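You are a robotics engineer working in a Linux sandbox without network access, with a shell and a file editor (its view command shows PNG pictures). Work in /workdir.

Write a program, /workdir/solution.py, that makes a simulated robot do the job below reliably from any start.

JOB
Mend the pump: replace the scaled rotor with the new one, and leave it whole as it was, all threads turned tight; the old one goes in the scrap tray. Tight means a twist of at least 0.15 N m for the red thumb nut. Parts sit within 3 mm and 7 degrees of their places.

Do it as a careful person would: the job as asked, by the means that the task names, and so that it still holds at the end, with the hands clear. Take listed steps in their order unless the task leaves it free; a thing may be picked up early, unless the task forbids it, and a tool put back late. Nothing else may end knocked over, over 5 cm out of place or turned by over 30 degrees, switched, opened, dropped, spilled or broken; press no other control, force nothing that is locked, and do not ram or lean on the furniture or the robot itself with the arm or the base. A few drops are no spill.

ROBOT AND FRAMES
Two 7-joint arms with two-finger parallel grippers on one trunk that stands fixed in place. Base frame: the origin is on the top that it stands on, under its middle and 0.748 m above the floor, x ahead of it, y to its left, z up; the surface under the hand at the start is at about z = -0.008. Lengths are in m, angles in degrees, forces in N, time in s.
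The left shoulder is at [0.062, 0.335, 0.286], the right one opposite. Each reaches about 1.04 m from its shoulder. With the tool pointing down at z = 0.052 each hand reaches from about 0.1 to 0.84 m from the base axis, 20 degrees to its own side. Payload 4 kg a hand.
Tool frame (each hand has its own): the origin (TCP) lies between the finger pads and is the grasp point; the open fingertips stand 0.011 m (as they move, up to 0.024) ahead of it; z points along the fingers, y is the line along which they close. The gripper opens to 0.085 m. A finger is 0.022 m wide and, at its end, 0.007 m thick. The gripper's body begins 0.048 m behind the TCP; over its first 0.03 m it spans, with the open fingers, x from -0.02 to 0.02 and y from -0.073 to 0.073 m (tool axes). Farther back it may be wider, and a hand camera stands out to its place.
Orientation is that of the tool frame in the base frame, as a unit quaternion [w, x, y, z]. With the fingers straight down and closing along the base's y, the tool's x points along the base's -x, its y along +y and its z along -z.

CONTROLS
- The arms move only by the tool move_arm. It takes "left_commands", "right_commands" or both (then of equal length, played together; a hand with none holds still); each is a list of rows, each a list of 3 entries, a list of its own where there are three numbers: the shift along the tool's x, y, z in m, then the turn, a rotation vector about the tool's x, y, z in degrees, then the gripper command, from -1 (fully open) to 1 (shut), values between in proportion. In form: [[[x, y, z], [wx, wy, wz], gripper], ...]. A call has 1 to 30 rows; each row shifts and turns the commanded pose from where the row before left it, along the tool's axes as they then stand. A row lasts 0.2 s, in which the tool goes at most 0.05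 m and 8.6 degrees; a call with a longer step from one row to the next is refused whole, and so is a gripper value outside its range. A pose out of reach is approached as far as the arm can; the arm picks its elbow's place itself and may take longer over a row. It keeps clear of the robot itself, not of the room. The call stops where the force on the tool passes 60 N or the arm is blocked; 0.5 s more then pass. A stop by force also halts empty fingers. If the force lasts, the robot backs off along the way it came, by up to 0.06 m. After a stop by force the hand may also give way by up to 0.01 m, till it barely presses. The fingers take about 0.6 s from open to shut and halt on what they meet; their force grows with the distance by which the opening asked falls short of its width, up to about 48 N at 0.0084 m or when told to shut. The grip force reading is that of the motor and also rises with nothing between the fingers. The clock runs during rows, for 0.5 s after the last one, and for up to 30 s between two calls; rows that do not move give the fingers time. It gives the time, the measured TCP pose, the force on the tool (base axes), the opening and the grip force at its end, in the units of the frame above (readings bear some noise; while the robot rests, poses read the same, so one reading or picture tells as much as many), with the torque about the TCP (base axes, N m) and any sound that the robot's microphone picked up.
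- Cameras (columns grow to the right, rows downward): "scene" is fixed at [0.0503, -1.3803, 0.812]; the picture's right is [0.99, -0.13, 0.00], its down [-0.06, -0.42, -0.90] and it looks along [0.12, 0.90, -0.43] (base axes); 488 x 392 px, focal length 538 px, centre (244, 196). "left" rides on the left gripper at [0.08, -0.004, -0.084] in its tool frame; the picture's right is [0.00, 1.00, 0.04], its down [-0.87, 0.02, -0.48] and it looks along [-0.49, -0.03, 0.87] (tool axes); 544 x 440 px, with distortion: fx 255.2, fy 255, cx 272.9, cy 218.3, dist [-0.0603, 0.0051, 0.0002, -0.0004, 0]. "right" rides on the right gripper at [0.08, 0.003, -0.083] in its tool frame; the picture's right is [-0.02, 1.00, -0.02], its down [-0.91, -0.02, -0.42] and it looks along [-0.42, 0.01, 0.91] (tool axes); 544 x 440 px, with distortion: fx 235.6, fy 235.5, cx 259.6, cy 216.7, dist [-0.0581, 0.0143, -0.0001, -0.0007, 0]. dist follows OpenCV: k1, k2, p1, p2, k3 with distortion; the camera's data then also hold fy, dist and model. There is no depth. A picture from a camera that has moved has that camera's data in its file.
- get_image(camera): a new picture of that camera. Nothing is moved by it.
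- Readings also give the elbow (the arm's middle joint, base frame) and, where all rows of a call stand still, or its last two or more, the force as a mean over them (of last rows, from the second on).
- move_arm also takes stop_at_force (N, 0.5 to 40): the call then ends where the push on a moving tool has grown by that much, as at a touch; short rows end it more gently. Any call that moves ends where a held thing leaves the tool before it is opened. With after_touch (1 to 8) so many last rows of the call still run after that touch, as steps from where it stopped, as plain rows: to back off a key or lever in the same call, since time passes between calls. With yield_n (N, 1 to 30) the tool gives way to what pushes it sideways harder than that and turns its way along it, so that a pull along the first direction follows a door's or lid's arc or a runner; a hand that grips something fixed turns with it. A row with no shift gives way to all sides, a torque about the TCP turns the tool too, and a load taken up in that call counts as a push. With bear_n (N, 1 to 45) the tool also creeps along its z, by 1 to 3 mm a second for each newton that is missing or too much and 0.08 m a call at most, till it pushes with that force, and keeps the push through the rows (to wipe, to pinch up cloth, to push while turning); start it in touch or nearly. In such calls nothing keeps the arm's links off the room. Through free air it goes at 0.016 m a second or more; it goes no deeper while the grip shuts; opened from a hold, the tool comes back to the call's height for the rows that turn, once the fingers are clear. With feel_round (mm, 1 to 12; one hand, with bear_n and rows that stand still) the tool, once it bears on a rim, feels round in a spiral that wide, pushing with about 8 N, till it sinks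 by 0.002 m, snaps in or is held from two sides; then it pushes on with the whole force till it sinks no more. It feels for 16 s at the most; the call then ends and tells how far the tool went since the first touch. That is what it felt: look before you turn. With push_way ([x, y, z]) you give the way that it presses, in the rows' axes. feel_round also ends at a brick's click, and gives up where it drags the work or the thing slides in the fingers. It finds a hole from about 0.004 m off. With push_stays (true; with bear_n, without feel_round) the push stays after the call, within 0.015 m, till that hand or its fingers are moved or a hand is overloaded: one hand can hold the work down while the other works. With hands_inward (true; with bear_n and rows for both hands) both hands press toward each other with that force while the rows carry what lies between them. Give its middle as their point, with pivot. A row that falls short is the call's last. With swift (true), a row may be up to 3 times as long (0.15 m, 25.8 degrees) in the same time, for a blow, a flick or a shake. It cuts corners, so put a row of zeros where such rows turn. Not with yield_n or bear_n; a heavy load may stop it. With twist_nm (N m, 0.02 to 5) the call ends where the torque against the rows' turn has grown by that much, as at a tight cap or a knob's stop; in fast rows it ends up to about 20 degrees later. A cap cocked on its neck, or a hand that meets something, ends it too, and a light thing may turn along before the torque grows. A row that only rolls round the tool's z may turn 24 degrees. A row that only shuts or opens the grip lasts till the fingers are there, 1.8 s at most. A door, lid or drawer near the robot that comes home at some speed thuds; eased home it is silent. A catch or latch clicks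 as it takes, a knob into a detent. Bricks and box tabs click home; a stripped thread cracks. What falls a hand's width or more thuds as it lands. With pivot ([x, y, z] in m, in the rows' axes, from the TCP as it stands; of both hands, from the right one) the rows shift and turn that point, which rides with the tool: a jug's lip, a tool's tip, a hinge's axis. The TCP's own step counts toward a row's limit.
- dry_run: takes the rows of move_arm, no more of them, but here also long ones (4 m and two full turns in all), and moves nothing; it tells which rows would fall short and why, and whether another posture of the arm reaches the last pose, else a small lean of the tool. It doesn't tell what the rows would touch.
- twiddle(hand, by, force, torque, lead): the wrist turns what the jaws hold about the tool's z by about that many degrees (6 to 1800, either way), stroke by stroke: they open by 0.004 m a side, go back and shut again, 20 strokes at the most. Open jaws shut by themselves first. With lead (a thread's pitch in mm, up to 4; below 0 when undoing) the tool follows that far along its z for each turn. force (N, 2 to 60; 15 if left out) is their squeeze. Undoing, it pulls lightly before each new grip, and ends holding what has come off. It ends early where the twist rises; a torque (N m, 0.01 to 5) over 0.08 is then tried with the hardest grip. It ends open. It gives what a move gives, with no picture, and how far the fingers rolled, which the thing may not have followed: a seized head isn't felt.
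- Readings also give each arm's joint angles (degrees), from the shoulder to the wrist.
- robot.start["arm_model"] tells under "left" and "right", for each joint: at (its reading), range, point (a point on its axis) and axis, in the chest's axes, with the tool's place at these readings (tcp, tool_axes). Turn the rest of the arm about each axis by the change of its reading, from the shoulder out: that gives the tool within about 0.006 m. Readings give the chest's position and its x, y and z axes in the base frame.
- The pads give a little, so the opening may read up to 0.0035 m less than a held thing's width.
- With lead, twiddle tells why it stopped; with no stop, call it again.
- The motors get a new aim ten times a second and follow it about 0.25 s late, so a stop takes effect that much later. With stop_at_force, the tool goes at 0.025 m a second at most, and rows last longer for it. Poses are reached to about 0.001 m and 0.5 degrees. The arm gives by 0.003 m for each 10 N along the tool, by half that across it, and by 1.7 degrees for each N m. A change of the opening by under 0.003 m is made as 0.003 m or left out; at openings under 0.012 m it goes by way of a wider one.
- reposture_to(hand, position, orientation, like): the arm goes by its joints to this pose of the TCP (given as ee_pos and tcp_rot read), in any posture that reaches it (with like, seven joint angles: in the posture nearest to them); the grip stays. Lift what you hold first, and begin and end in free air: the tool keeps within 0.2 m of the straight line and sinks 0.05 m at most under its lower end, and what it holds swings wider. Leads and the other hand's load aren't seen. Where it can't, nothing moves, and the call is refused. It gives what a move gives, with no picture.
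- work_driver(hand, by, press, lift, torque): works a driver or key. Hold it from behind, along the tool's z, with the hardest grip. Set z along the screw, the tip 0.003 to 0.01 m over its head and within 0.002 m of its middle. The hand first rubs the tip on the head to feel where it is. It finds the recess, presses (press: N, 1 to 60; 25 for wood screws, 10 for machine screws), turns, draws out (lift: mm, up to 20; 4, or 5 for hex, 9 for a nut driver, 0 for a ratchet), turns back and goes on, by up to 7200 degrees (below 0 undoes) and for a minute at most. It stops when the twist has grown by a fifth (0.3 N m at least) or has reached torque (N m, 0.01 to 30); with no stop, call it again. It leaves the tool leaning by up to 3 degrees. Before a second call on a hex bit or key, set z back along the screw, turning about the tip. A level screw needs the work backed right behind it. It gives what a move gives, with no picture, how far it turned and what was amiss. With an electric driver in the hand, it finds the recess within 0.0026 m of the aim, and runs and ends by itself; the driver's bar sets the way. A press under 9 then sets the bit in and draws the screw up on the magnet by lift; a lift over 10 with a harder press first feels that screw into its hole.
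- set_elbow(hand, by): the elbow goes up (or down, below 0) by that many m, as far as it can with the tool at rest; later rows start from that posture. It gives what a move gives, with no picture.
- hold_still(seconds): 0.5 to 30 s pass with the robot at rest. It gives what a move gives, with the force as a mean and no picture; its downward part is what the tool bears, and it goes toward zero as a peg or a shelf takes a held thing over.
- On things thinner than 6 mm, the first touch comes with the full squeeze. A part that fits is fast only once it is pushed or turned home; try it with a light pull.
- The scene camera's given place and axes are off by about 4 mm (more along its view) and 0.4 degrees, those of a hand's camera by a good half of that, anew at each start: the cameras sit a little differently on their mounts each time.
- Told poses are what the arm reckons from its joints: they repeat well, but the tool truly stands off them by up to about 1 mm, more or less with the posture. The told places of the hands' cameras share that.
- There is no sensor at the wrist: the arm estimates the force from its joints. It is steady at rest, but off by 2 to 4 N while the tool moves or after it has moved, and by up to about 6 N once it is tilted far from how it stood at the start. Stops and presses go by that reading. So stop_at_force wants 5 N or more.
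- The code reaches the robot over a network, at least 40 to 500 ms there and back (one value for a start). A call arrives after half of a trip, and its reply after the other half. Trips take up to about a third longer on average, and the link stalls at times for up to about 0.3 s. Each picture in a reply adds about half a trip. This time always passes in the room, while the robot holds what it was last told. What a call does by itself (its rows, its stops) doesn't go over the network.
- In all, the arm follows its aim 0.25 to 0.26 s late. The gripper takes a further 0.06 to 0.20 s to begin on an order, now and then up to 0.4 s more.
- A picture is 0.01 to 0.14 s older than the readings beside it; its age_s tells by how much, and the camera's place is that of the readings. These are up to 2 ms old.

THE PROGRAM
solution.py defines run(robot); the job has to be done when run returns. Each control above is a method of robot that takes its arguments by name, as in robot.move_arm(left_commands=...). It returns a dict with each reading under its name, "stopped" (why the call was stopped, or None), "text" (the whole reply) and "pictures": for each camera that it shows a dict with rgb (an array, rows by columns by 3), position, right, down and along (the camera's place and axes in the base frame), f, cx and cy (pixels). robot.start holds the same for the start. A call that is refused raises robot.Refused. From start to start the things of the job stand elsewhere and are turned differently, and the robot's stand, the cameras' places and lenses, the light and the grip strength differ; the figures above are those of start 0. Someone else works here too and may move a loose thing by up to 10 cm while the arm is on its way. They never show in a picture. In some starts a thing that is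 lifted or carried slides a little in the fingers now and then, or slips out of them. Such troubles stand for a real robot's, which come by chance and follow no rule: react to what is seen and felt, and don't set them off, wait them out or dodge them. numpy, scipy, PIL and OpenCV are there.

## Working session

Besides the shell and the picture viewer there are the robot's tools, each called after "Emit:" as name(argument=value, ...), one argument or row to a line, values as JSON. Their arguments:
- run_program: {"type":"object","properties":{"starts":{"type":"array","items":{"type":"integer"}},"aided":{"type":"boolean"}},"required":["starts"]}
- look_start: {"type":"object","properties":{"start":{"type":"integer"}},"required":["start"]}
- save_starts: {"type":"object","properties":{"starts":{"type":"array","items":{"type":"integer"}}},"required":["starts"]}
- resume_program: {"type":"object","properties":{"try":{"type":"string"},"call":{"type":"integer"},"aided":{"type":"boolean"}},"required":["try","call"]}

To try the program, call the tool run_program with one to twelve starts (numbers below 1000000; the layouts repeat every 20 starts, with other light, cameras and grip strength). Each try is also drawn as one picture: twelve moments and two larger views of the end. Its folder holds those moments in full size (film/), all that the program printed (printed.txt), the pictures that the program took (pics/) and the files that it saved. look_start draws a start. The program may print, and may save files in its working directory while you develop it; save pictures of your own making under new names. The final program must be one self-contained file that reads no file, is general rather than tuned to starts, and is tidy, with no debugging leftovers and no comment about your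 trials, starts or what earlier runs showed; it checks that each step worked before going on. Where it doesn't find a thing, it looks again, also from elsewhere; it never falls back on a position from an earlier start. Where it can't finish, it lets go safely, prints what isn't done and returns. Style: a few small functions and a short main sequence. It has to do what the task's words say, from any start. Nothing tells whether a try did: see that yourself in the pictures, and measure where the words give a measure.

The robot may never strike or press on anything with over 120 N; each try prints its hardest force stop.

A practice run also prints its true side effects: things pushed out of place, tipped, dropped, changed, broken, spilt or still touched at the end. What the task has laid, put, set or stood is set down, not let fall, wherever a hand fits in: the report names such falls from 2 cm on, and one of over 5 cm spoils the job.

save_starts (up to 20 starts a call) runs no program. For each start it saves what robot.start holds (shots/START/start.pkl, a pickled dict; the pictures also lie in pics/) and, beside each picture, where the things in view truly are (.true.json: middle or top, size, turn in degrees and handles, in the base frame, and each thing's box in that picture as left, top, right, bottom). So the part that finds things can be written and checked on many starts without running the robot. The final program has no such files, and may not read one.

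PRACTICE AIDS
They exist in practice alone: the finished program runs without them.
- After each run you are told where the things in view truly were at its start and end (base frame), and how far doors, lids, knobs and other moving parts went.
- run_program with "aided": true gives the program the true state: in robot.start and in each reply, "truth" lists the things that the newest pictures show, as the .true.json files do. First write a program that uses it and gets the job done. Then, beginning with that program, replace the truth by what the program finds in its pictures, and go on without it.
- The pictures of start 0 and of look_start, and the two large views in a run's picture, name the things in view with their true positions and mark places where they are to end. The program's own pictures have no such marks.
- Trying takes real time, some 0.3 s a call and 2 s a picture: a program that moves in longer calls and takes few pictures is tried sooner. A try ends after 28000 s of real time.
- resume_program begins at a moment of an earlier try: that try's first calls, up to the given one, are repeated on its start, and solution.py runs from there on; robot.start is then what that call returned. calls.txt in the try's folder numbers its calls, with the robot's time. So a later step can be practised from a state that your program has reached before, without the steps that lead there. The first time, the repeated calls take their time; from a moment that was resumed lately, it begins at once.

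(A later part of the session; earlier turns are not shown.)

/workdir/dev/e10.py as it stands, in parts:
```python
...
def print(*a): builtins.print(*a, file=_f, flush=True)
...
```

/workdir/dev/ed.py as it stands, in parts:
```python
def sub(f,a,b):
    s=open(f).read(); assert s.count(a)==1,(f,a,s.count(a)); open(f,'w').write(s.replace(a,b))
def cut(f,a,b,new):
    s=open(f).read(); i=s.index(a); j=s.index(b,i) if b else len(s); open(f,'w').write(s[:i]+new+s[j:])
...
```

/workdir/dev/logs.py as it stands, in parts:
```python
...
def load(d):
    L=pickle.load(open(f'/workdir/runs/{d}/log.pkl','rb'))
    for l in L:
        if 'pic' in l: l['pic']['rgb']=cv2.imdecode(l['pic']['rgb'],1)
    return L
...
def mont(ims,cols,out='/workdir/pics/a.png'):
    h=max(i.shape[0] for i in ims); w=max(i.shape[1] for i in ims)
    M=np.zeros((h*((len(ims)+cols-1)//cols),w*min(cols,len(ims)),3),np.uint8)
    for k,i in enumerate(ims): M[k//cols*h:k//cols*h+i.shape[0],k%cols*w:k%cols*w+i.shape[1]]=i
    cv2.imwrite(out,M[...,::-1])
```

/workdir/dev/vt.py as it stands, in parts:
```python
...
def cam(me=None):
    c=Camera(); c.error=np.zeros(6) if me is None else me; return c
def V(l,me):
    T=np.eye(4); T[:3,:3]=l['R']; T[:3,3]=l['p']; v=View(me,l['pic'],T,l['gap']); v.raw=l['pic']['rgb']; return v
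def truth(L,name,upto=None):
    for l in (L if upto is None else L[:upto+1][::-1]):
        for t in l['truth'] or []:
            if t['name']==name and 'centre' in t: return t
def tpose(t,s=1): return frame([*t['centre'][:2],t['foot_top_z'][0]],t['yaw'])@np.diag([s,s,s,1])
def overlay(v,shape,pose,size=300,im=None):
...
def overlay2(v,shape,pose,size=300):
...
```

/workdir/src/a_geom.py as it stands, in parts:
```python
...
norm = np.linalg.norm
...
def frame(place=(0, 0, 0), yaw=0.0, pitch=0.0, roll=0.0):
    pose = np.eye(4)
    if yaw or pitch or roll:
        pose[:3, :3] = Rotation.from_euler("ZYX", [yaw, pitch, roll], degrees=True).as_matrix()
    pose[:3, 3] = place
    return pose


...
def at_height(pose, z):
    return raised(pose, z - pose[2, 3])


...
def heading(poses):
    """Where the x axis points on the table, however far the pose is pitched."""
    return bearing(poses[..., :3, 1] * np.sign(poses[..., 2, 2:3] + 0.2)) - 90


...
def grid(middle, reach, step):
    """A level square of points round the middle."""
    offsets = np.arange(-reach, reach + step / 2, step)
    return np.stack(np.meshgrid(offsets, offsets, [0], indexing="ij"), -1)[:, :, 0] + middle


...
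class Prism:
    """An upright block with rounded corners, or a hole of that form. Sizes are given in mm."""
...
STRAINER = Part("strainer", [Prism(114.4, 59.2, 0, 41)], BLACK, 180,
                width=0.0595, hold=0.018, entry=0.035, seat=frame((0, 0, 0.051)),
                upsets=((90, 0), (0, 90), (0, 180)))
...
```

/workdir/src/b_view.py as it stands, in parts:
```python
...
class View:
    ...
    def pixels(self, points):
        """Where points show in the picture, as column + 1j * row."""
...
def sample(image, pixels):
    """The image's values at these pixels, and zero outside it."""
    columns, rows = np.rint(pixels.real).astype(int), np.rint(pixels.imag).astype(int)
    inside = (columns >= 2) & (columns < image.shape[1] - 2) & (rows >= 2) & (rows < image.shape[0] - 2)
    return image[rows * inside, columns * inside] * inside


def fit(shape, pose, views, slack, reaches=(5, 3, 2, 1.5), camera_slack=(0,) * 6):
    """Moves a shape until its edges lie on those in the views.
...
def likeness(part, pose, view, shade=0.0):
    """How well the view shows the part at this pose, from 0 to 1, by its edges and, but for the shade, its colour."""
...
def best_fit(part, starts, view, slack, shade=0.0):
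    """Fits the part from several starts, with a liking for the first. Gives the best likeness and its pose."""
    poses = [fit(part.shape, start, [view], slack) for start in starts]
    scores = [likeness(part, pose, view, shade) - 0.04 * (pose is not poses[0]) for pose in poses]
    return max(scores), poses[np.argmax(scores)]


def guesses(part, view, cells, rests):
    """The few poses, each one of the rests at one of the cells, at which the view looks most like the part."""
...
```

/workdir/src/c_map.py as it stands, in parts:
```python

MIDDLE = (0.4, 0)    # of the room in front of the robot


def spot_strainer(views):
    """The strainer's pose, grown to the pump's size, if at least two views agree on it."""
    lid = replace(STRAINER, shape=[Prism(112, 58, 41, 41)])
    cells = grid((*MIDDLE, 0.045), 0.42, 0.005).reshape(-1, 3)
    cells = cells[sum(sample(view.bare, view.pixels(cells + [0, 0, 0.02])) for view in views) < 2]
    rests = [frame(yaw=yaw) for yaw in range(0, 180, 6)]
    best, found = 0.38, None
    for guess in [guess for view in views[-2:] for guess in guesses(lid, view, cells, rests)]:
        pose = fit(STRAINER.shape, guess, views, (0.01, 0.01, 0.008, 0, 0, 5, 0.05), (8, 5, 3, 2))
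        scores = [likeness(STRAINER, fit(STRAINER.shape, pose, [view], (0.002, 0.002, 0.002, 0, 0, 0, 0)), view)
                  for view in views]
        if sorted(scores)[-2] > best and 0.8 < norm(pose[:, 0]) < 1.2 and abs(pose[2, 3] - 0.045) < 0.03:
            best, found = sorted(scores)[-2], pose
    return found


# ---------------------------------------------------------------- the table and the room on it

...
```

```bash
cd /workdir && cat dev/logs.py; for d in runs/02[2-6]_*; do echo -n "$d "; grep -h '^#[0-9]* pump' $d/out.txt; done | cut -c1-220; sed -n 1,34p runs/026_start54/out.txt | cut -c1-200
```

```text
import pickle,cv2,numpy as np,json
def load(d):
    L=pickle.load(open(f'/workdir/runs/{d}/log.pkl','rb'))
    for l in L:
        if 'pic' in l: l['pic']['rgb']=cv2.imdecode(l['pic']['rgb'],1)
    return L
def picfile(f):
    d=json.load(open(f.replace('.png','.json'))); d['rgb']=cv2.imread(f)[...,::-1].copy(); return d
def mont(ims,cols,out='/workdir/pics/a.png'):
    h=max(i.shape[0] for i in ims); w=max(i.shape[1] for i in ims)
    M=np.zeros((h*((len(ims)+cols-1)//cols),w*min(cols,len(ims)),3),np.uint8)
    for k,i in enumerate(ims): M[k//cols*h:k//cols*h+i.shape[0],k%cols*w:k%cols*w+i.shape[1]]=i
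    cv2.imwrite(out,M[...,::-1])
runs/022_start10 #26 pump [0.2384 0.0472 0.0462] 0.9147266202605098 0.0019429870262156618 [ 0.0027 -0.0011 -0.0056 -0.1872 -0.0223 -0.1756] 0.6933855708556927 
runs/022_start11 #30 pump [0.2036 0.0344 0.0416] 0.9159030169418475 -0.0012875125659664866 [-0.0001 -0.0019 -0.0045 -0.1372  0.09    0.1864] 0.7068607281380129 
runs/022_start12 #26 pump [ 0.4903 -0.0026  0.0458] 0.9440188310057919 0.00241657059528666 [-0.0015  0.0011 -0.0022 -0.2868  0.0431  0.1451] 0.6809076015740655 
runs/022_start13 #26 pump [0.2985 0.125  0.0465] 0.9633575368127896 -0.0035981983626523634 [ 0.0023 -0.0002  0.0069 -0.2977 -0.2893 -0.2829] 0.6318650066656789 
runs/022_start14 #26 pump [0.235  0.1055 0.0426] 0.9171240475328205 6.953142915154531e-05 [-0.0011 -0.      0.0008 -0.3758  0.1948  0.2436] 0.6416448174758643 
runs/022_start15 #26 pump [0.2908 0.0463 0.0409] 0.9574268589698356 -7.24171374594379e-05 [ 0.0025 -0.0011 -0.0034 -0.242   0.0858 -0.1033] 0.726225169141817 
runs/022_start16 #26 pump [0.487  0.0282 0.0524] 1.0493181946047276 -0.001347601298330281 [ 0.0002 -0.0007  0.0013 -0.1251  0.2178  0.0769] 0.6551854619929451 
runs/022_start17 #26 pump [0.4985 0.0431 0.047 ] 0.9390700818806407 0.003312547084038081 [ 0.0005  0.0008 -0.0038  0.0165  0.1778  0.1157] 0.7044462518799152 
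runs/022_start18 #26 pump [ 0.343  -0.0128  0.047 ] 1.0239716444641087 0.003647744988118512 [-0.0015  0.0009 -0.0049 -0.1902  0.0189  0.1213] 0.5785375407595624 
runs/022_start19 #26 pump [0.2878 0.0666 0.0442] 0.9636911445621029 -0.0011588904949826617 [-0.001  -0.0008 -0.0002 -0.2349 -0.015   0.0486] 0.6862056905881924 
runs/023_start1 #25 pump [0.4998 0.0392 0.0456] 0.9535639097640879 -0.0004899847014495085 [-0.0001 -0.0003  0.0003 -0.1392  0.0644  0.0062] 0.6947169551234066 
runs/023_start15 #25 pump [0.2906 0.0463 0.0409] 0.959243370248 1.4938578718579065e-05 [ 0.0026 -0.001  -0.0037 -0.2415  0.0617 -0.1432] 0.6987071964001048 
runs/023_start16 #25 pump [0.4871 0.0282 0.0523] 1.0513144107370362 -0.0009873825113976692 [ 0.0004 -0.0004  0.0011 -0.0673  0.1926  0.0654] 0.6336312446439907 
runs/023_start18 #25 pump [ 0.3431 -0.0129  0.047 ] 1.023330976200899 0.0030279441029269216 [-0.0016  0.001  -0.0046 -0.1599  0.0332  0.1102] 0.4954494839105515 
runs/023_start2 #25 pump [0.3287 0.0652 0.0421] 0.9532981680966696 -0.0002371944716710317 [ 0.0009 -0.0019 -0.0048 -0.0129  0.3587  0.0353] 0.7179545700372748 
runs/023_start20 #25 pump [0.2233 0.1384 0.0437] 0.9941066568548103 -0.0023786646750701412 [-0.0005 -0.0019 -0.      0.2025  0.2781  0.2061] 0.6811429424252324 
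runs/023_start23 #25 pump [ 0.5525 -0.0007  0.0436] 0.9894122747224786 -0.0018861083207403206 [-0.0013 -0.0004  0.0035 -0.1878  0.0609  0.0935] 0.6739160899226144 
runs/023_start25 #25 pump [0.2501 0.0656 0.0521] 1.0544611108489497 0.0033266609254373886 [ 0.0006  0.0001 -0.0056 -0.2752  0.0746 -0.0031] 0.6594756729892876 
runs/023_start26 #25 pump [0.2679 0.1459 0.0415] 0.9587640542730196 -0.002076452921425151 [-0.0018 -0.0005  0.0025 -0.0697  0.143   0.1569] 0.6551874691881808 
runs/023_start27 #25 pump [0.3037 0.0862 0.0511] 1.0455404878470678 0.0011717369066823469 [-0.0002  0.0004 -0.0001 -0.0589  0.1514  0.0732] 0.7244976439941242 
runs/023_start8 #25 pump [0.276  0.1121 0.0389] 0.9472293811689195 0.0011412413667623855 [ 0.0007 -0.0016 -0.0059 -0.2205  0.0068 -0.017 ] 0.6894953684610065 
runs/023_start9 #25 pump [0.2434 0.1892 0.0482] 1.0278151576449834 -0.004246187526227005 [-0.0006 -0.0037 -0.002  -0.2832 -0.2157 -0.1514] 0.7067893838282164 
runs/024_start20 #25 pump [0.2234 0.1385 0.0437] 0.9937946290120474 -0.00312275657111237 [-0.0007 -0.0024  0.0001  0.127   0.3219  0.2414] 0.7045737585103374 
runs/024_start22 #25 pump [0.3289 0.0646 0.0429] 0.9587070732169453 -0.001352400851259164 [ 0.0001 -0.0012 -0.0003 -0.1617  0.1129  0.0338] 0.7337146744828644 
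runs/024_start28 #25 pump [0.2762 0.1111 0.0387] 0.9505123309483359 -0.0026699150828438933 [ 0.0007 -0.0023 -0.0014 -0.2857 -0.0295 -0.0595] 0.6956252930766477 
runs/024_start30 #25 pump [0.239  0.0461 0.0462] 0.9179919273428976 0.0004473592482484995 [ 0.0009 -0.     -0.0003 -0.1066  0.0713 -0.016 ] 0.7196215233236872 
runs/024_start32 #25 pump [ 0.4903 -0.0036  0.0457] 0.9442331500015957 0.003987854026137397 [-0.0014 -0.     -0.0066 -0.0358 -0.0695  0.041 ] 0.6921047159223641 
runs/024_start33 #25 pump [0.2978 0.1242 0.0463] 0.9577940107359958 0.00017277715504594726 [-0.0004 -0.0009 -0.0033 -0.2788  0.0866  0.0652] 0.6596897481109933 
runs/024_start34 #25 pump [0.2359 0.1058 0.0372] 0.9289490277262966 -0.0003793227326593096 [ 0.0018 -0.0028  0.0016 -0.1732  0.0116 -0.1306] 0.5813221352364301 
runs/024_start35 #25 pump [0.2912 0.0462 0.0413] 0.9599872149352866 -0.002515208397439364 [ 0.0011 -0.0022 -0.0015 -0.2212  0.147   0.0244] 0.712492964017604 
runs/024_start36 #25 pump [0.4871 0.028  0.0526] 1.0478741402445695 0.004972792017712405 [ 0.0014  0.0035 -0.0005 -0.1059  0.2271  0.0115] 0.6210232458787274 
runs/024_start37 #25 pump [0.5    0.0438 0.0475] 0.9432766832548267 0.002183683638160183 [-0.0012 -0.0001 -0.0042 -0.3028  0.011  -0.0062] 0.5639205750215744 
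runs/024_start38 #25 pump [ 0.3434 -0.0126  0.047 ] 1.0263386073896281 0.0005719243105929278 [ 0.0011 -0.0002 -0.002  -0.1481  0.2087  0.0153] 0.6390365692630928 
runs/024_start39 #25 pump [0.2881 0.0666 0.044 ] 0.9648462463200894 0.001135404498638623 [ 0.0016 -0.0007 -0.0048 -0.209   0.2832  0.0443] 0.7118793832843677 
runs/025_start31 #25 pump [0.2041 0.0345 0.0419] 0.9106323775996139 5.893349799990233e-05 [-0.0001 -0.0011 -0.0025 -0.2953  0.2827  0.0948] 0.7132009656158093 
runs/025_start40 #25 pump [0.2235 0.1391 0.0434] 1.0025411977063827 0.0006965708937805432 [-0.0002  0.001   0.001   0.0606  0.0342  0.0309] 0.7063520694564511 
runs/025_start41 #25 pump [0.5005 0.0389 0.0448] 0.9584267777514129 -0.0006557083747580766 [ 0.0005 -0.0011 -0.0015 -0.2815  0.1487  0.0197] 0.584719778207522 
runs/025_start42 #25 pump [0.3289 0.0649 0.0431] 0.9553490020443097 -0.005457110044267285 [-0.0006 -0.0025  0.0036 -0.0755  0.1215  0.0998] 0.717611985119526 
runs/025_start43 #27 pump [ 0.5525 -0.0006  0.0437] 0.9898771341296649 -0.002972756294574233 [-0.0024 -0.0021 -0.0008 -0.003  -0.1789 -0.0833] 0.6289671237393013 
runs/025_start44 #27 pump [0.3049 0.1082 0.0415] 0.9144729595228667 -0.00047622232217464644 [ 0.0002 -0.0013 -0.0021 -0.0625  0.0399 -0.0055] 0.7059535266235314 
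runs/025_start45 #25 pump [0.2496 0.0653 0.0519] 1.054790279299486 -0.0014707598960651408 [ 0.     -0.0021 -0.0018 -0.1593 -0.0584 -0.024 ] 0.7132471070430395 
runs/025_start46 #25 pump [0.2685 0.1451 0.0423] 0.9561359372064311 0.00010291670682030518 [ 0.0021 -0.0013 -0.0054 -0.0726  0.0546 -0.114 ] 0.5955661188466956 
runs/025_start47 #25 pump [0.3041 0.0864 0.0508] 1.0465701252134185 8.22248932851738e-05 [-0.0012 -0.0006 -0.0015 -0.1598 -0.0652  0.0675] 0.7021186288874517 
runs/025_start48 #27 pump [0.2764 0.1124 0.0388] 0.9475904110864459 0.0029208310729454817 [ 0.0027 -0.0003 -0.004  -0.3568  0.2856 -0.0236] 0.6920216932138503 
runs/025_start49 #25 pump [0.2434 0.1893 0.048 ] 1.0277685491499422 -0.0009426618897817318 [-0.0001 -0.0009 -0.0009 -0.1635  0.1775  0.0734] 0.7029060412279071 
runs/025_start57 #25 pump [0.499  0.0431 0.0473] 0.9422484443759535 -0.0025898440881984286 [-0.0014 -0.0012  0.0036  0.0489 -0.064  -0.0262] 0.6616756769889348 
runs/026_start50 #25 pump [0.2392 0.047  0.0469] 0.9125665668385041 -0.0024356559425623425 [ 0.0001 -0.0022 -0.0015 -0.1697 -0.1759 -0.0979] 0.7294590427627037 
runs/026_start52 #25 pump [ 0.4901 -0.003   0.0457] 0.9436898518931799 -0.004752728215412158 [-0.0002 -0.0034  0.0026 -0.517  -0.0049  0.055 ] 0.7440648679780315 
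runs/026_start53 #25 pump [0.2978 0.1243 0.0466] 0.962119279761548 -4.862786828438437e-05 [-0.0003 -0.     -0.0001 -0.1665  0.0496  0.0289] 0.6449023692171199 
runs/026_start54 #25 pump [0.2339 0.102  0.0371] 0.9798222972171181 0.0012290492863596125 [-0.0016 -0.0007 -0.0024 -0.1083  0.279   0.2438] 0.32926517012647866 
runs/026_start55 #25 pump [0.2904 0.0459 0.0403] 0.9600413713958272 0.000603065232573044 [-0.0008  0.001   0.003  -0.3161  0.1607  0.1736] 0.6946372999959038 
runs/026_start56 #25 pump [0.4864 0.0274 0.0523] 1.0495466242560718 -0.0007745014454606652 [ 0.     -0.0007 -0.0005 -0.0832  0.0615  0.0279] 0.6206474433271313 
runs/026_start58 #25 pump [ 0.3428 -0.013   0.047 ] 1.0234106190939447 -0.0030381783785636274 [ 0.0014 -0.0023 -0.0001 -0.3315 -0.0767 -0.1496] 0.6750193512057968 
runs/026_start59 #25 pump [0.289  0.0674 0.0443] 0.964241177548245 0.0016599534640900637 [-0.0014  0.001   0.0009 -0.2445 -0.0906  0.0624] 0.7312619425144342 
runs/026_start62 #25 pump [0.3284 0.0636 0.0427] 0.954343748444925 0.0001553948422936685 [-0.0011 -0.0002 -0.0009 -0.0922  0.0279  0.1147] 0.725531432035595 
runs/026_start64 #27 pump [0.3047 0.1077 0.041 ] 0.9175328421260605 0.00283852287304244 [-0.0013  0.0005 -0.0041  0.1105  0.1802  0.1652] 0.7578180824105912 
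runs/026_start67 #25 pump [0.3038 0.0864 0.0511] 1.045052679226542 0.001683159743109508 [-0.0005 -0.0002 -0.004  -0.4705  0.0721  0.0221] 0.7162142191577638 
runs/026_start71 #27 pump [0.2035 0.0354 0.0415] 0.9165305858119653 -0.0020973995627646402 [-0.0004 -0.001   0.0026 -0.2219  0.1819  0.1585] 0.754842010899816 
    .1 1.3 3 LEFT [0.3782 0.2619 0.3598] lag [0. 0. 0.] f [ 0.8  1.3 -1.3] tz 0.01 gap 0.0851 q [ -51   34 -104   94   33   95  127]
    .2 7.4 26 LEFT [0.5168 0.3333 0.6161] lag [ 0.9 -0.2  0.3] f [-0.1 -0.1 -0.3] tz -0.13 gap 0.0851 q [-46   7 -56  53  10  90  -5]
    .3 8.8 3 [ 0.3542 -0.1249  0.3602] lag [0. 0. 0.] f [0.1 1.  0.1] tz 0.23 gap 0.0851 q [ 14   8 -23  89   3  84 142]
    .4 11.3 7 [ 0.4996 -0.0201  0.3497] lag [-0.4 -0.1 -0.3] f [-1.6  1.   0.3] tz -0.1 gap 0.0851 q [ 27  33 -17  54  10  93 110]
    .6 14.8 10 [ 0.2502 -0.0805  0.3517] lag [-0.2 -0.6  0.2] f [-0.6  0.3  1.1] tz 0.03 gap 0.0851 q [ 27   1 -26  97   0  82 106]
    .8 17.7 8 [0.2807 0.1004 0.3492] lag [ 0.4 -0.1 -0.3] f [0.5 0.1 1.3] tz -0.04 gap 0.0851 q [ 45  27 -31  68  13  89 115]
    .10 22.8 4 [0.2372 0.0944 0.3015] lag [-0.4  0.1 -0.3] f [-0.2 -0.7  1. ] tz -0.12 gap 0.0851 q [ 46  25 -32  80  13  79 109]
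    .12 28.1 19 [0.2381 0.0942 0.3022] lag [-0.3  0.   0.4] f [2.  0.3 1.9] tz -0.07 gap 0.0851 q [62 22 -8 81  3 78 -2]
    .14 33.1 18 [0.2387 0.0943 0.3013] lag [0.4 0.1 0.2] f [0.9 1.5 1.2] tz 0.06 gap 0.0851 q [  78   22   16   81   -6   78 -114]
    .16 35.9 7 [0.2376 0.094  0.151 ] lag [ 0.4 -0.2 -0.3] f [-1.   0.9  1.5] tz 0.17 gap 0.0851 q [ 72  30   8  98  -5  53 -85]
    .18 40.3 15 [0.2376 0.0947 0.1512] lag [-0.   0.2 -0.6] f [1.9 2.2 0.7] tz 0.05 gap 0.0851 q [ 57  31 -15  97   9  54  -8]
    .20 44.8 15 [0.2379 0.0943 0.1521] lag [-0.1  0.2  0. ] f [ 0.6 -0.4  0.8] tz 0.05 gap 0.0851 q [ 42  36 -39  96  26  57  68]
    .22 48.9 13 [0.2372 0.0965 0.1236] lag [-0.3 -0.7 -0.1] f [ 1.  -0.1  1.1] tz 0.08 gap 0.02 q [ 55  34 -18  99  14  49   4]
    .24 51.7 12 stop_at_force=6 [0.237  0.0981 0.1049] lag [0. 0. 0.] f [0.4 1.2 1.9] tz -0.02 gap 0.02 q [ 56  36 -18  99  14  47   3] !! stopped in row 7 (right hand): the force on the tool changed 
    .25 53.2 3 [0.2379 0.0972 0.1439] lag [ 0.5 -0.2  0.2] f [-0.5  1.2  1.5] tz -0.09 gap 0.02 q [ 55  32 -19  97  13  52   5]
#25 pump [0.2339 0.102  0.0371] 0.9798222972171181 0.0012290492863596125 [-0.0016 -0.0007 -0.0024 -0.1083  0.279   0.2438] 0.32926517012647866 
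#25 locate scrap tray [(0.61, array([ 0.269, -0.211, -0.012]), 0), (0.59, array([ 0.269, -0.211, -0.012]), 0)] 
#25 locate new rotor [(0.24, array([ 0.345,  0.064, -0.01 ]), 0), (0.23, array([ 0.345,  0.064, -0.01 ]), 0)] 
#25 plan strainer [(0.4, 0, 58, 0)] 
    .26 74.1 3 [0.234  0.1019 0.1487] lag [ 0.6 -0.4  0.2] f [0.  1.3 0.7] tz -0.03 gap 0.077 q [ 55  32 -19  96  13  54   4]
#27 sees strainer 0.41 [-1.2 -1.   0. ] ERR [-2.2 -4.9 -4.8] yaw -1 tilt 0
    .28 76.5 5 [0.2327 0.1006 0.101 ] lag [ 0.6 -0.8 -0.5] f [-0.5 -0.4  1.5] tz 0.01 gap 0.077 q [ 57  36 -17  99  14  47   1]
#29 sees strainer 0.43 [-0.   0.1  0. ] ERR [-2.3 -4.8 -4.8] yaw -1 tilt 0
    .30 80.0 10 stop_at_force=8 [0.233  0.1013 0.0741] lag [ 0.9 -0.7 -0.1] f [-0.2  0.9  1.7] tz 0.07 gap 0.077 q [ 57  39 -16 101  15  42   0]
    .31 82.0 1 [0.234  0.1014 0.0749] lag [ 1.9 -0.6  0.7] f [ 2.5 -0.2  3.7] tz 0.13 gap 0.0551 q [ 57  39 -16 101  15  42   0]
#32 hold strainer 0.48 [-0.2 -0.1 -0. ] 0.0 ERR [-2.5 -5.  -4.8] yaw -1 tilt 0
    .33 85.3 9 [0.2327 0.1018 0.1084] lag [ 0.4 -0.3 -0.1] f [0.9 0.4 1.9] tz 0.05 gap 0.0551 q [ 56  36 -18  99  14  47   2] !! heard: pop
    .34 86.7 3 [0.2328 0.1017 0.1249] lag [ 0.6 -0.5 -0.5] f [ 1.2  2.2 -0.1] tz -0.06 gap 0.0551 q [ 56  34 -18  98  13  50   2]
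    .35 90.4 14 [ 0.2802 -0.0493  0.1268] lag [ 1.  -0.5 -0. ] f [-0.5  2.5 -0.3] tz 0.08 gap 0.0551 q [ 56  22   5 118  -2  40 -57]
    .36 92.7 7 [ 0.2794 -0.0495  0.0426] lag [ 0.9 -0.4 -0.3] f [-0.1  1.4 -0.8] tz 0.02 gap 0.0551 q [ 55  33   4 123  -4  24 -56]
#37 hold strainer 0.72 [0.8 0.5 1.7] 1.0 ERR [-5.6  1.3 -6.8] yaw -0 tilt 1
    .38 95.7 5 stop_at_force=6 [ 0.2795 -0.0487  0.0326] lag [ 1.2 -0.2 -0.3] f [-0.5  1.3  1. ] tz -0.06 gap 0.0551 q [ 53  34   2 123  -5  23 -54]
    .39 97.1 6 stop_at_force=6 [ 0.2785 -0.05    0.0278] lag [0. 0. 0.] f [-0.1  1.4  1.1] tz -0.05 gap 0.0551 q [ 54  35   3 124  -5  22 -55] !! stopped in row 3 (right hand): the force on the tool c
#39 put strainer True [-0.7 -1.1  1.2] 
```

```bash
cd /workdir/dev && export OMP_NUM_THREADS=1 && cat > t20.py <<'EOF'
from vt import *
ims=[]
for run in sys.argv[1:]:
    L=load(run); me=cam()
    n=[i for i,l in enumerate(L) if l['gap']<0.03][0]
    views=[V(l,me) for l in L[:n+1]]
    s=spot_strainer(views[:n-6]); t=truth(L,'strainer') or [t for l in L for t in l['truth'] if 'strainer' in t['name']][0]
    print(run,n,s[:3,3],norm(s[:,0]),heading(s),t)
    ims+=[overlay(v,STRAINER.shape,s) for v in views[:3]]
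    mount = 0.0015, 0.0015, 0.004, 0.3, 0.3, 0.3
    s = fit(STRAINER.shape, s, views[-7:-1], (0.01, 0.01, 0.01, 0, 0, 5, 0.05), (10, 6, 4, 2, 1.5), mount)
    print(s[:3,3],norm(s[:,0]),heading(s),[round(likeness(STRAINER,s,v),2) for v in views])
    ims+=[overlay(v,STRAINER.shape,s) for v in views[-7:]]
mont(ims,5)
EOF
python t20.py 026_start54 024_start34
```

```text
026_start54 9 [0.234  0.1046 0.0395] 0.9211956220616837 83.59993783728785 {'name': 'pump strainer', 'centre': [0.235, 0.106, 0.062], 'size': [0.105, 0.055, 0.038], 'yaw': -97.0, 'tilt': 0, 'foot_top_z': [0.043, 0.081]}
[0.2341 0.1059 0.0423] 0.9210026009761977 83.47257129389166 [0.0, np.float64(0.55), np.float64(0.54), np.float64(0.7), np.float64(0.53), np.float64(0.62), np.float64(0.65), np.float64(0.57), np.float64(0.79), np.float64(0.7)]Traceback (most recent call last):
  File "/workdir/dev/t20.py", line 8, in <module>
    print(run,n,s[:3,3],norm(s[:,0]),heading(s),t)
                ~^^^^^^
TypeError: 'NoneType' object is not subscriptable
```

View /workdir/pics/a.png

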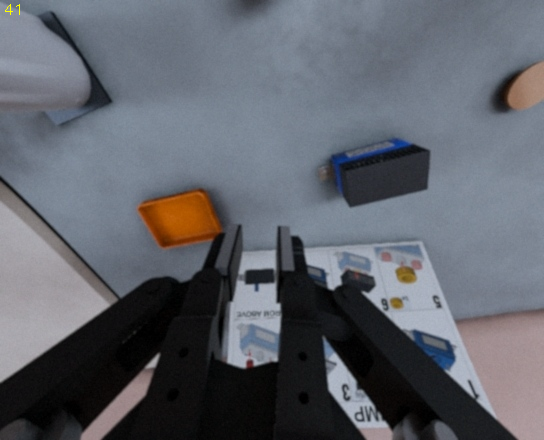

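```bash
cd /workdir/dev && export OMP_NUM_THREADS=1 && cat > t20.py <<'EOF'
from vt import *
ims=[]
for run in sys.argv[1:]:
    L=load(run); me=cam()
    n=[i for i,l in enumerate(L) if l['gap']<0.03][0]
    views=[V(l,me) for l in L[:n+1]]
    t=[t for l in L for t in l['truth'] if 'strainer' in t['name']][0]
    s=tpose(t,t['size'][0]/.1144)
    ims+=[cv2.resize(v.raw,(300,243)) for v in views[:3]]
    ims+=[overlay2(v,STRAINER.shape,s) for v in views[-7:]]
mont(ims,5)
EOF
python t20.py 026_start54 024_start34
```

```text
(no output)
```

View /workdir/pics/a.png

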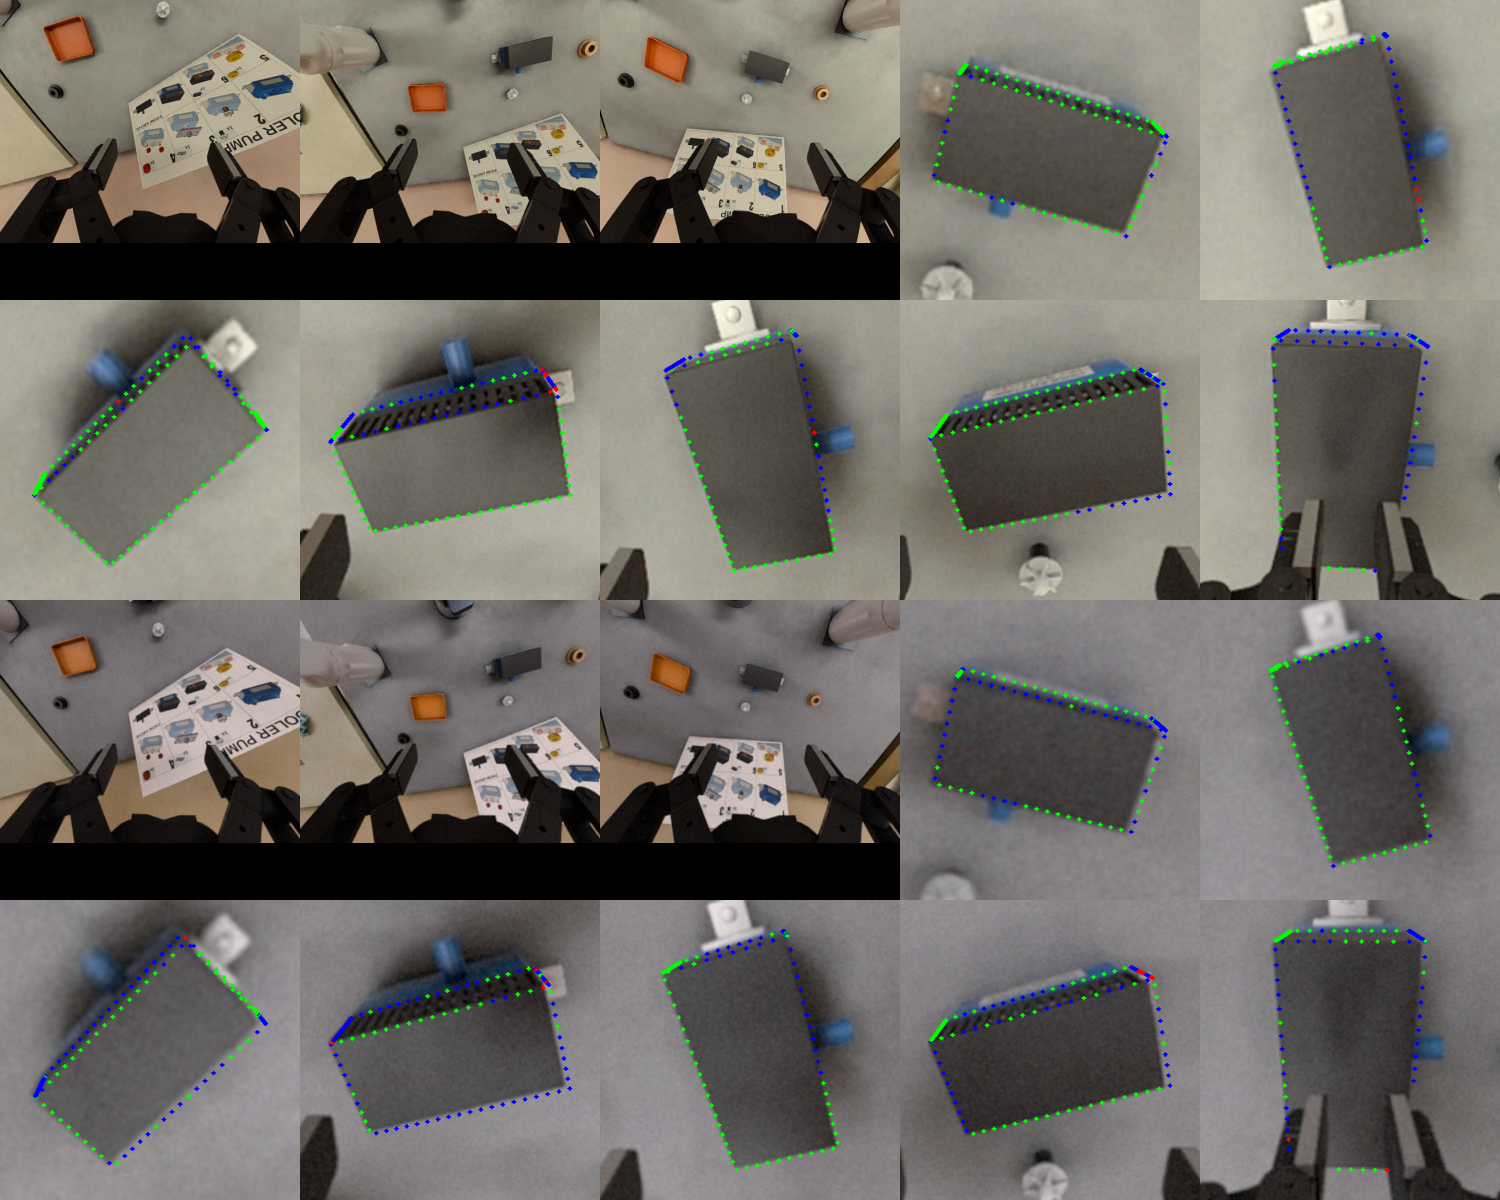

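```bash
cd /workdir && cp -r src dev/src_026 && cat dev/ed.py && PYTHONPATH=dev python - <<'EOF'
from ed import *
cut(C,'def spot_strainer(views):','# ---------------------------------------------------------------- the table and the room on it','''def size_up(top, views, agreeing):
    """Fits the strainer from several starts round a rough pose of its top.

    Gives the likeness on which that many views agree, and the top's pose, grown to the pump's size.
    """
    found = []
    for shift, size in product((-0.008, 0, 0.008), (0.92, 1.03)):
        start = frame(top[:3, 3], heading(top)) @ frame((shift, 0, 0)) @ np.diag([size, size, size, 1])
        pose = fit(HOOD.shape, start, views, (0.01, 0.01, 0.008, 0, 0, 5, 0.05), (8, 5, 3, 2))
        scores = [best_fit(HOOD, [pose], view, (0.002, 0.002, 0.002, 0, 0, 0, 0))[0] for view in views]
        plausible = 0.8 < norm(pose[:, 0]) < 1.2 and abs(pose[2, 3] - PUMP_HEIGHT) < 0.03
        found.append((sorted(scores)[-agreeing] * plausible, pose))
    return max(found, key=lambda hit: hit[0])


def spot_strainer(views):
    """The pose of the strainer's top, if at least two views agree on it."""
    lid = replace(STRAINER, shape=[Prism(110, 57, 0, 0)])
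    cells = grid((*MIDDLE, PUMP_HEIGHT), 0.42, 0.005).reshape(-1, 3)
    cells = cells[sum(sample(view.bare, view.pixels(cells - [0, 0, 0.02])) for view in views) < 2]
    rests = [frame(yaw=yaw) for yaw in range(0, 180, 6)]
    found = [size_up(guess, views, 2) for view in views[-2:] for guess in guesses(lid, view, cells, rests)]
    score, top = max(found, key=lambda hit: hit[0], default=(0, None))
    note('spot', score)
    return top if score > HOOD.least else None


''')
sub(C,'''MIDDLE = (0.4, 0)    # of the room in front of the robot
''','''MIDDLE = (0.4, 0)      # of the room in front of the robot
PUMP_HEIGHT = 0.086    # roughly, in the base frame
HOOD = replace(STRAINER, shape=[Prism(114.4, 59.2, -41, 0)])    # the strainer, reckoned from its top
''')
EOF
sed -n 1,45p src/c_map.py
cd dev; cat > t21.py <<'EOF'
from vt import *
import time
SC=[]
note=lambda *a,**k: SC.append(a[1])
runs=[d.split('/')[-2] for d in sorted(glob.glob('/workdir/runs/02[2-6]_*/log.pkl'))][int(sys.argv[1])::2]
for run in runs:
    L=pickle.load(open(f'/workdir/runs/{run}/log.pkl','rb'))[:20]
    for l in L: l['pic']['rgb']=cv2.imdecode(l['pic']['rgb'],1)
    me=cam(); t0=time.time()
    n=[i for i,l in enumerate(L) if l['gap']<0.03][0]
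    views=[V(l,me) for l in L[:n-6]]
    t=[t for l in L for t in l['truth'] if 'strainer' in t['name'] and 'centre' in t]
    s=spot_strainer(views)
    if s is None or not t: print(run,n-6,'none',SC[-1]); continue
    t=t[0]; tt=np.array([*t['centre'][:2],t['foot_top_z'][1]]); ts=t['size'][0]/.1147
    views+=[V(l,me) for l in L[n-6:n+1]]
    e=lambda s: '%s %+.3f'%(((s[:3,3]-tt)*1e3).round(1),norm(s[:,0])-ts)
    out=[run,n-6,round(SC[-1],2),e(s)]
    sc,s=size_up(s,views[-7:-1],4); out+=['|',round(sc,2),e(s)]
    mount = 0.0015, 0.0015, 0.004, 0.3, 0.3, 0.3
    s = fit(HOOD.shape, at_height(s,tt[2]), views[-7:], (0.003, 0.003, 0.0001, 0, 0, 2, 0.02), (12, 8, 5, 3, 2, 1.5), mount)
    print(*out,'|',e(s),np.round([likeness(HOOD,s,v) for v in views[-7:]],2),round(time.time()-t0),flush=True)
EOF
export OMP_NUM_THREADS=1; (python t21.py 0 > /tmp/a0 2>&1 & python t21.py 1 > /tmp/a1 2>&1; wait); sort /tmp/a0 /tmp/a1 | cut -c1-200
```

```text
def sub(f,a,b):
    s=open(f).read(); assert s.count(a)==1,(f,a,s.count(a)); open(f,'w').write(s.replace(a,b))
def cut(f,a,b,new):
    s=open(f).read(); i=s.index(a); j=s.index(b,i) if b else len(s); open(f,'w').write(s[:i]+new+s[j:])
A,B,C,D,E=['/workdir/src/'+n for n in ('a_geom.py','b_view.py','c_map.py','d_hand.py','e_job.py')]


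MIDDLE = (0.4, 0)      # of the room in front of the robot
PUMP_HEIGHT = 0.086    # roughly, in the base frame
HOOD = replace(STRAINER, shape=[Prism(114.4, 59.2, -41, 0)])    # the strainer, reckoned from its top


def size_up(top, views, agreeing):
    """Fits the strainer from several starts round a rough pose of its top.

    Gives the likeness on which that many views agree, and the top's pose, grown to the pump's size.
    """
    found = []
    for shift, size in product((-0.008, 0, 0.008), (0.92, 1.03)):
        start = frame(top[:3, 3], heading(top)) @ frame((shift, 0, 0)) @ np.diag([size, size, size, 1])
        pose = fit(HOOD.shape, start, views, (0.01, 0.01, 0.008, 0, 0, 5, 0.05), (8, 5, 3, 2))
        scores = [best_fit(HOOD, [pose], view, (0.002, 0.002, 0.002, 0, 0, 0, 0))[0] for view in views]
        plausible = 0.8 < norm(pose[:, 0]) < 1.2 and abs(pose[2, 3] - PUMP_HEIGHT) < 0.03
        found.append((sorted(scores)[-agreeing] * plausible, pose))
    return max(found, key=lambda hit: hit[0])


def spot_strainer(views):
    """The pose of the strainer's top, if at least two views agree on it."""
    lid = replace(STRAINER, shape=[Prism(110, 57, 0, 0)])
    cells = grid((*MIDDLE, PUMP_HEIGHT), 0.42, 0.005).reshape(-1, 3)
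    cells = cells[sum(sample(view.bare, view.pixels(cells - [0, 0, 0.02])) for view in views) < 2]
    rests = [frame(yaw=yaw) for yaw in range(0, 180, 6)]
    found = [size_up(guess, views, 2) for view in views[-2:] for guess in guesses(lid, view, cells, rests)]
    score, top = max(found, key=lambda hit: hit[0], default=(0, None))
    note('spot', score)
    return top if score > HOOD.least else None


# ---------------------------------------------------------------- the table and the room on it

class Table:
    """Knows how high things stand on the table, and so where there is room for the hand and for parts."""

    CELL = 0.005
    LEVELS = np.arange(0, 0.13, 0.02)

    def __init__(self, z, posts, parts):
        self.z, self.parts = z, parts
        self.cells = grid((*MIDDLE, z), 0.6, self.CELL)
                       ~~^^^^
                       ~~^^^^
    out=[run,n-6,round(SC[-1],2),e(s)]
    out=[run,n-6,round(SC[-1],2),e(s)]
  File "/workdir/dev/t21.py", line 18, in <module>
  File "/workdir/dev/t21.py", line 18, in <module>
IndexError: list index out of range
IndexError: list index out of range
Traceback (most recent call last):
Traceback (most recent call last):
```

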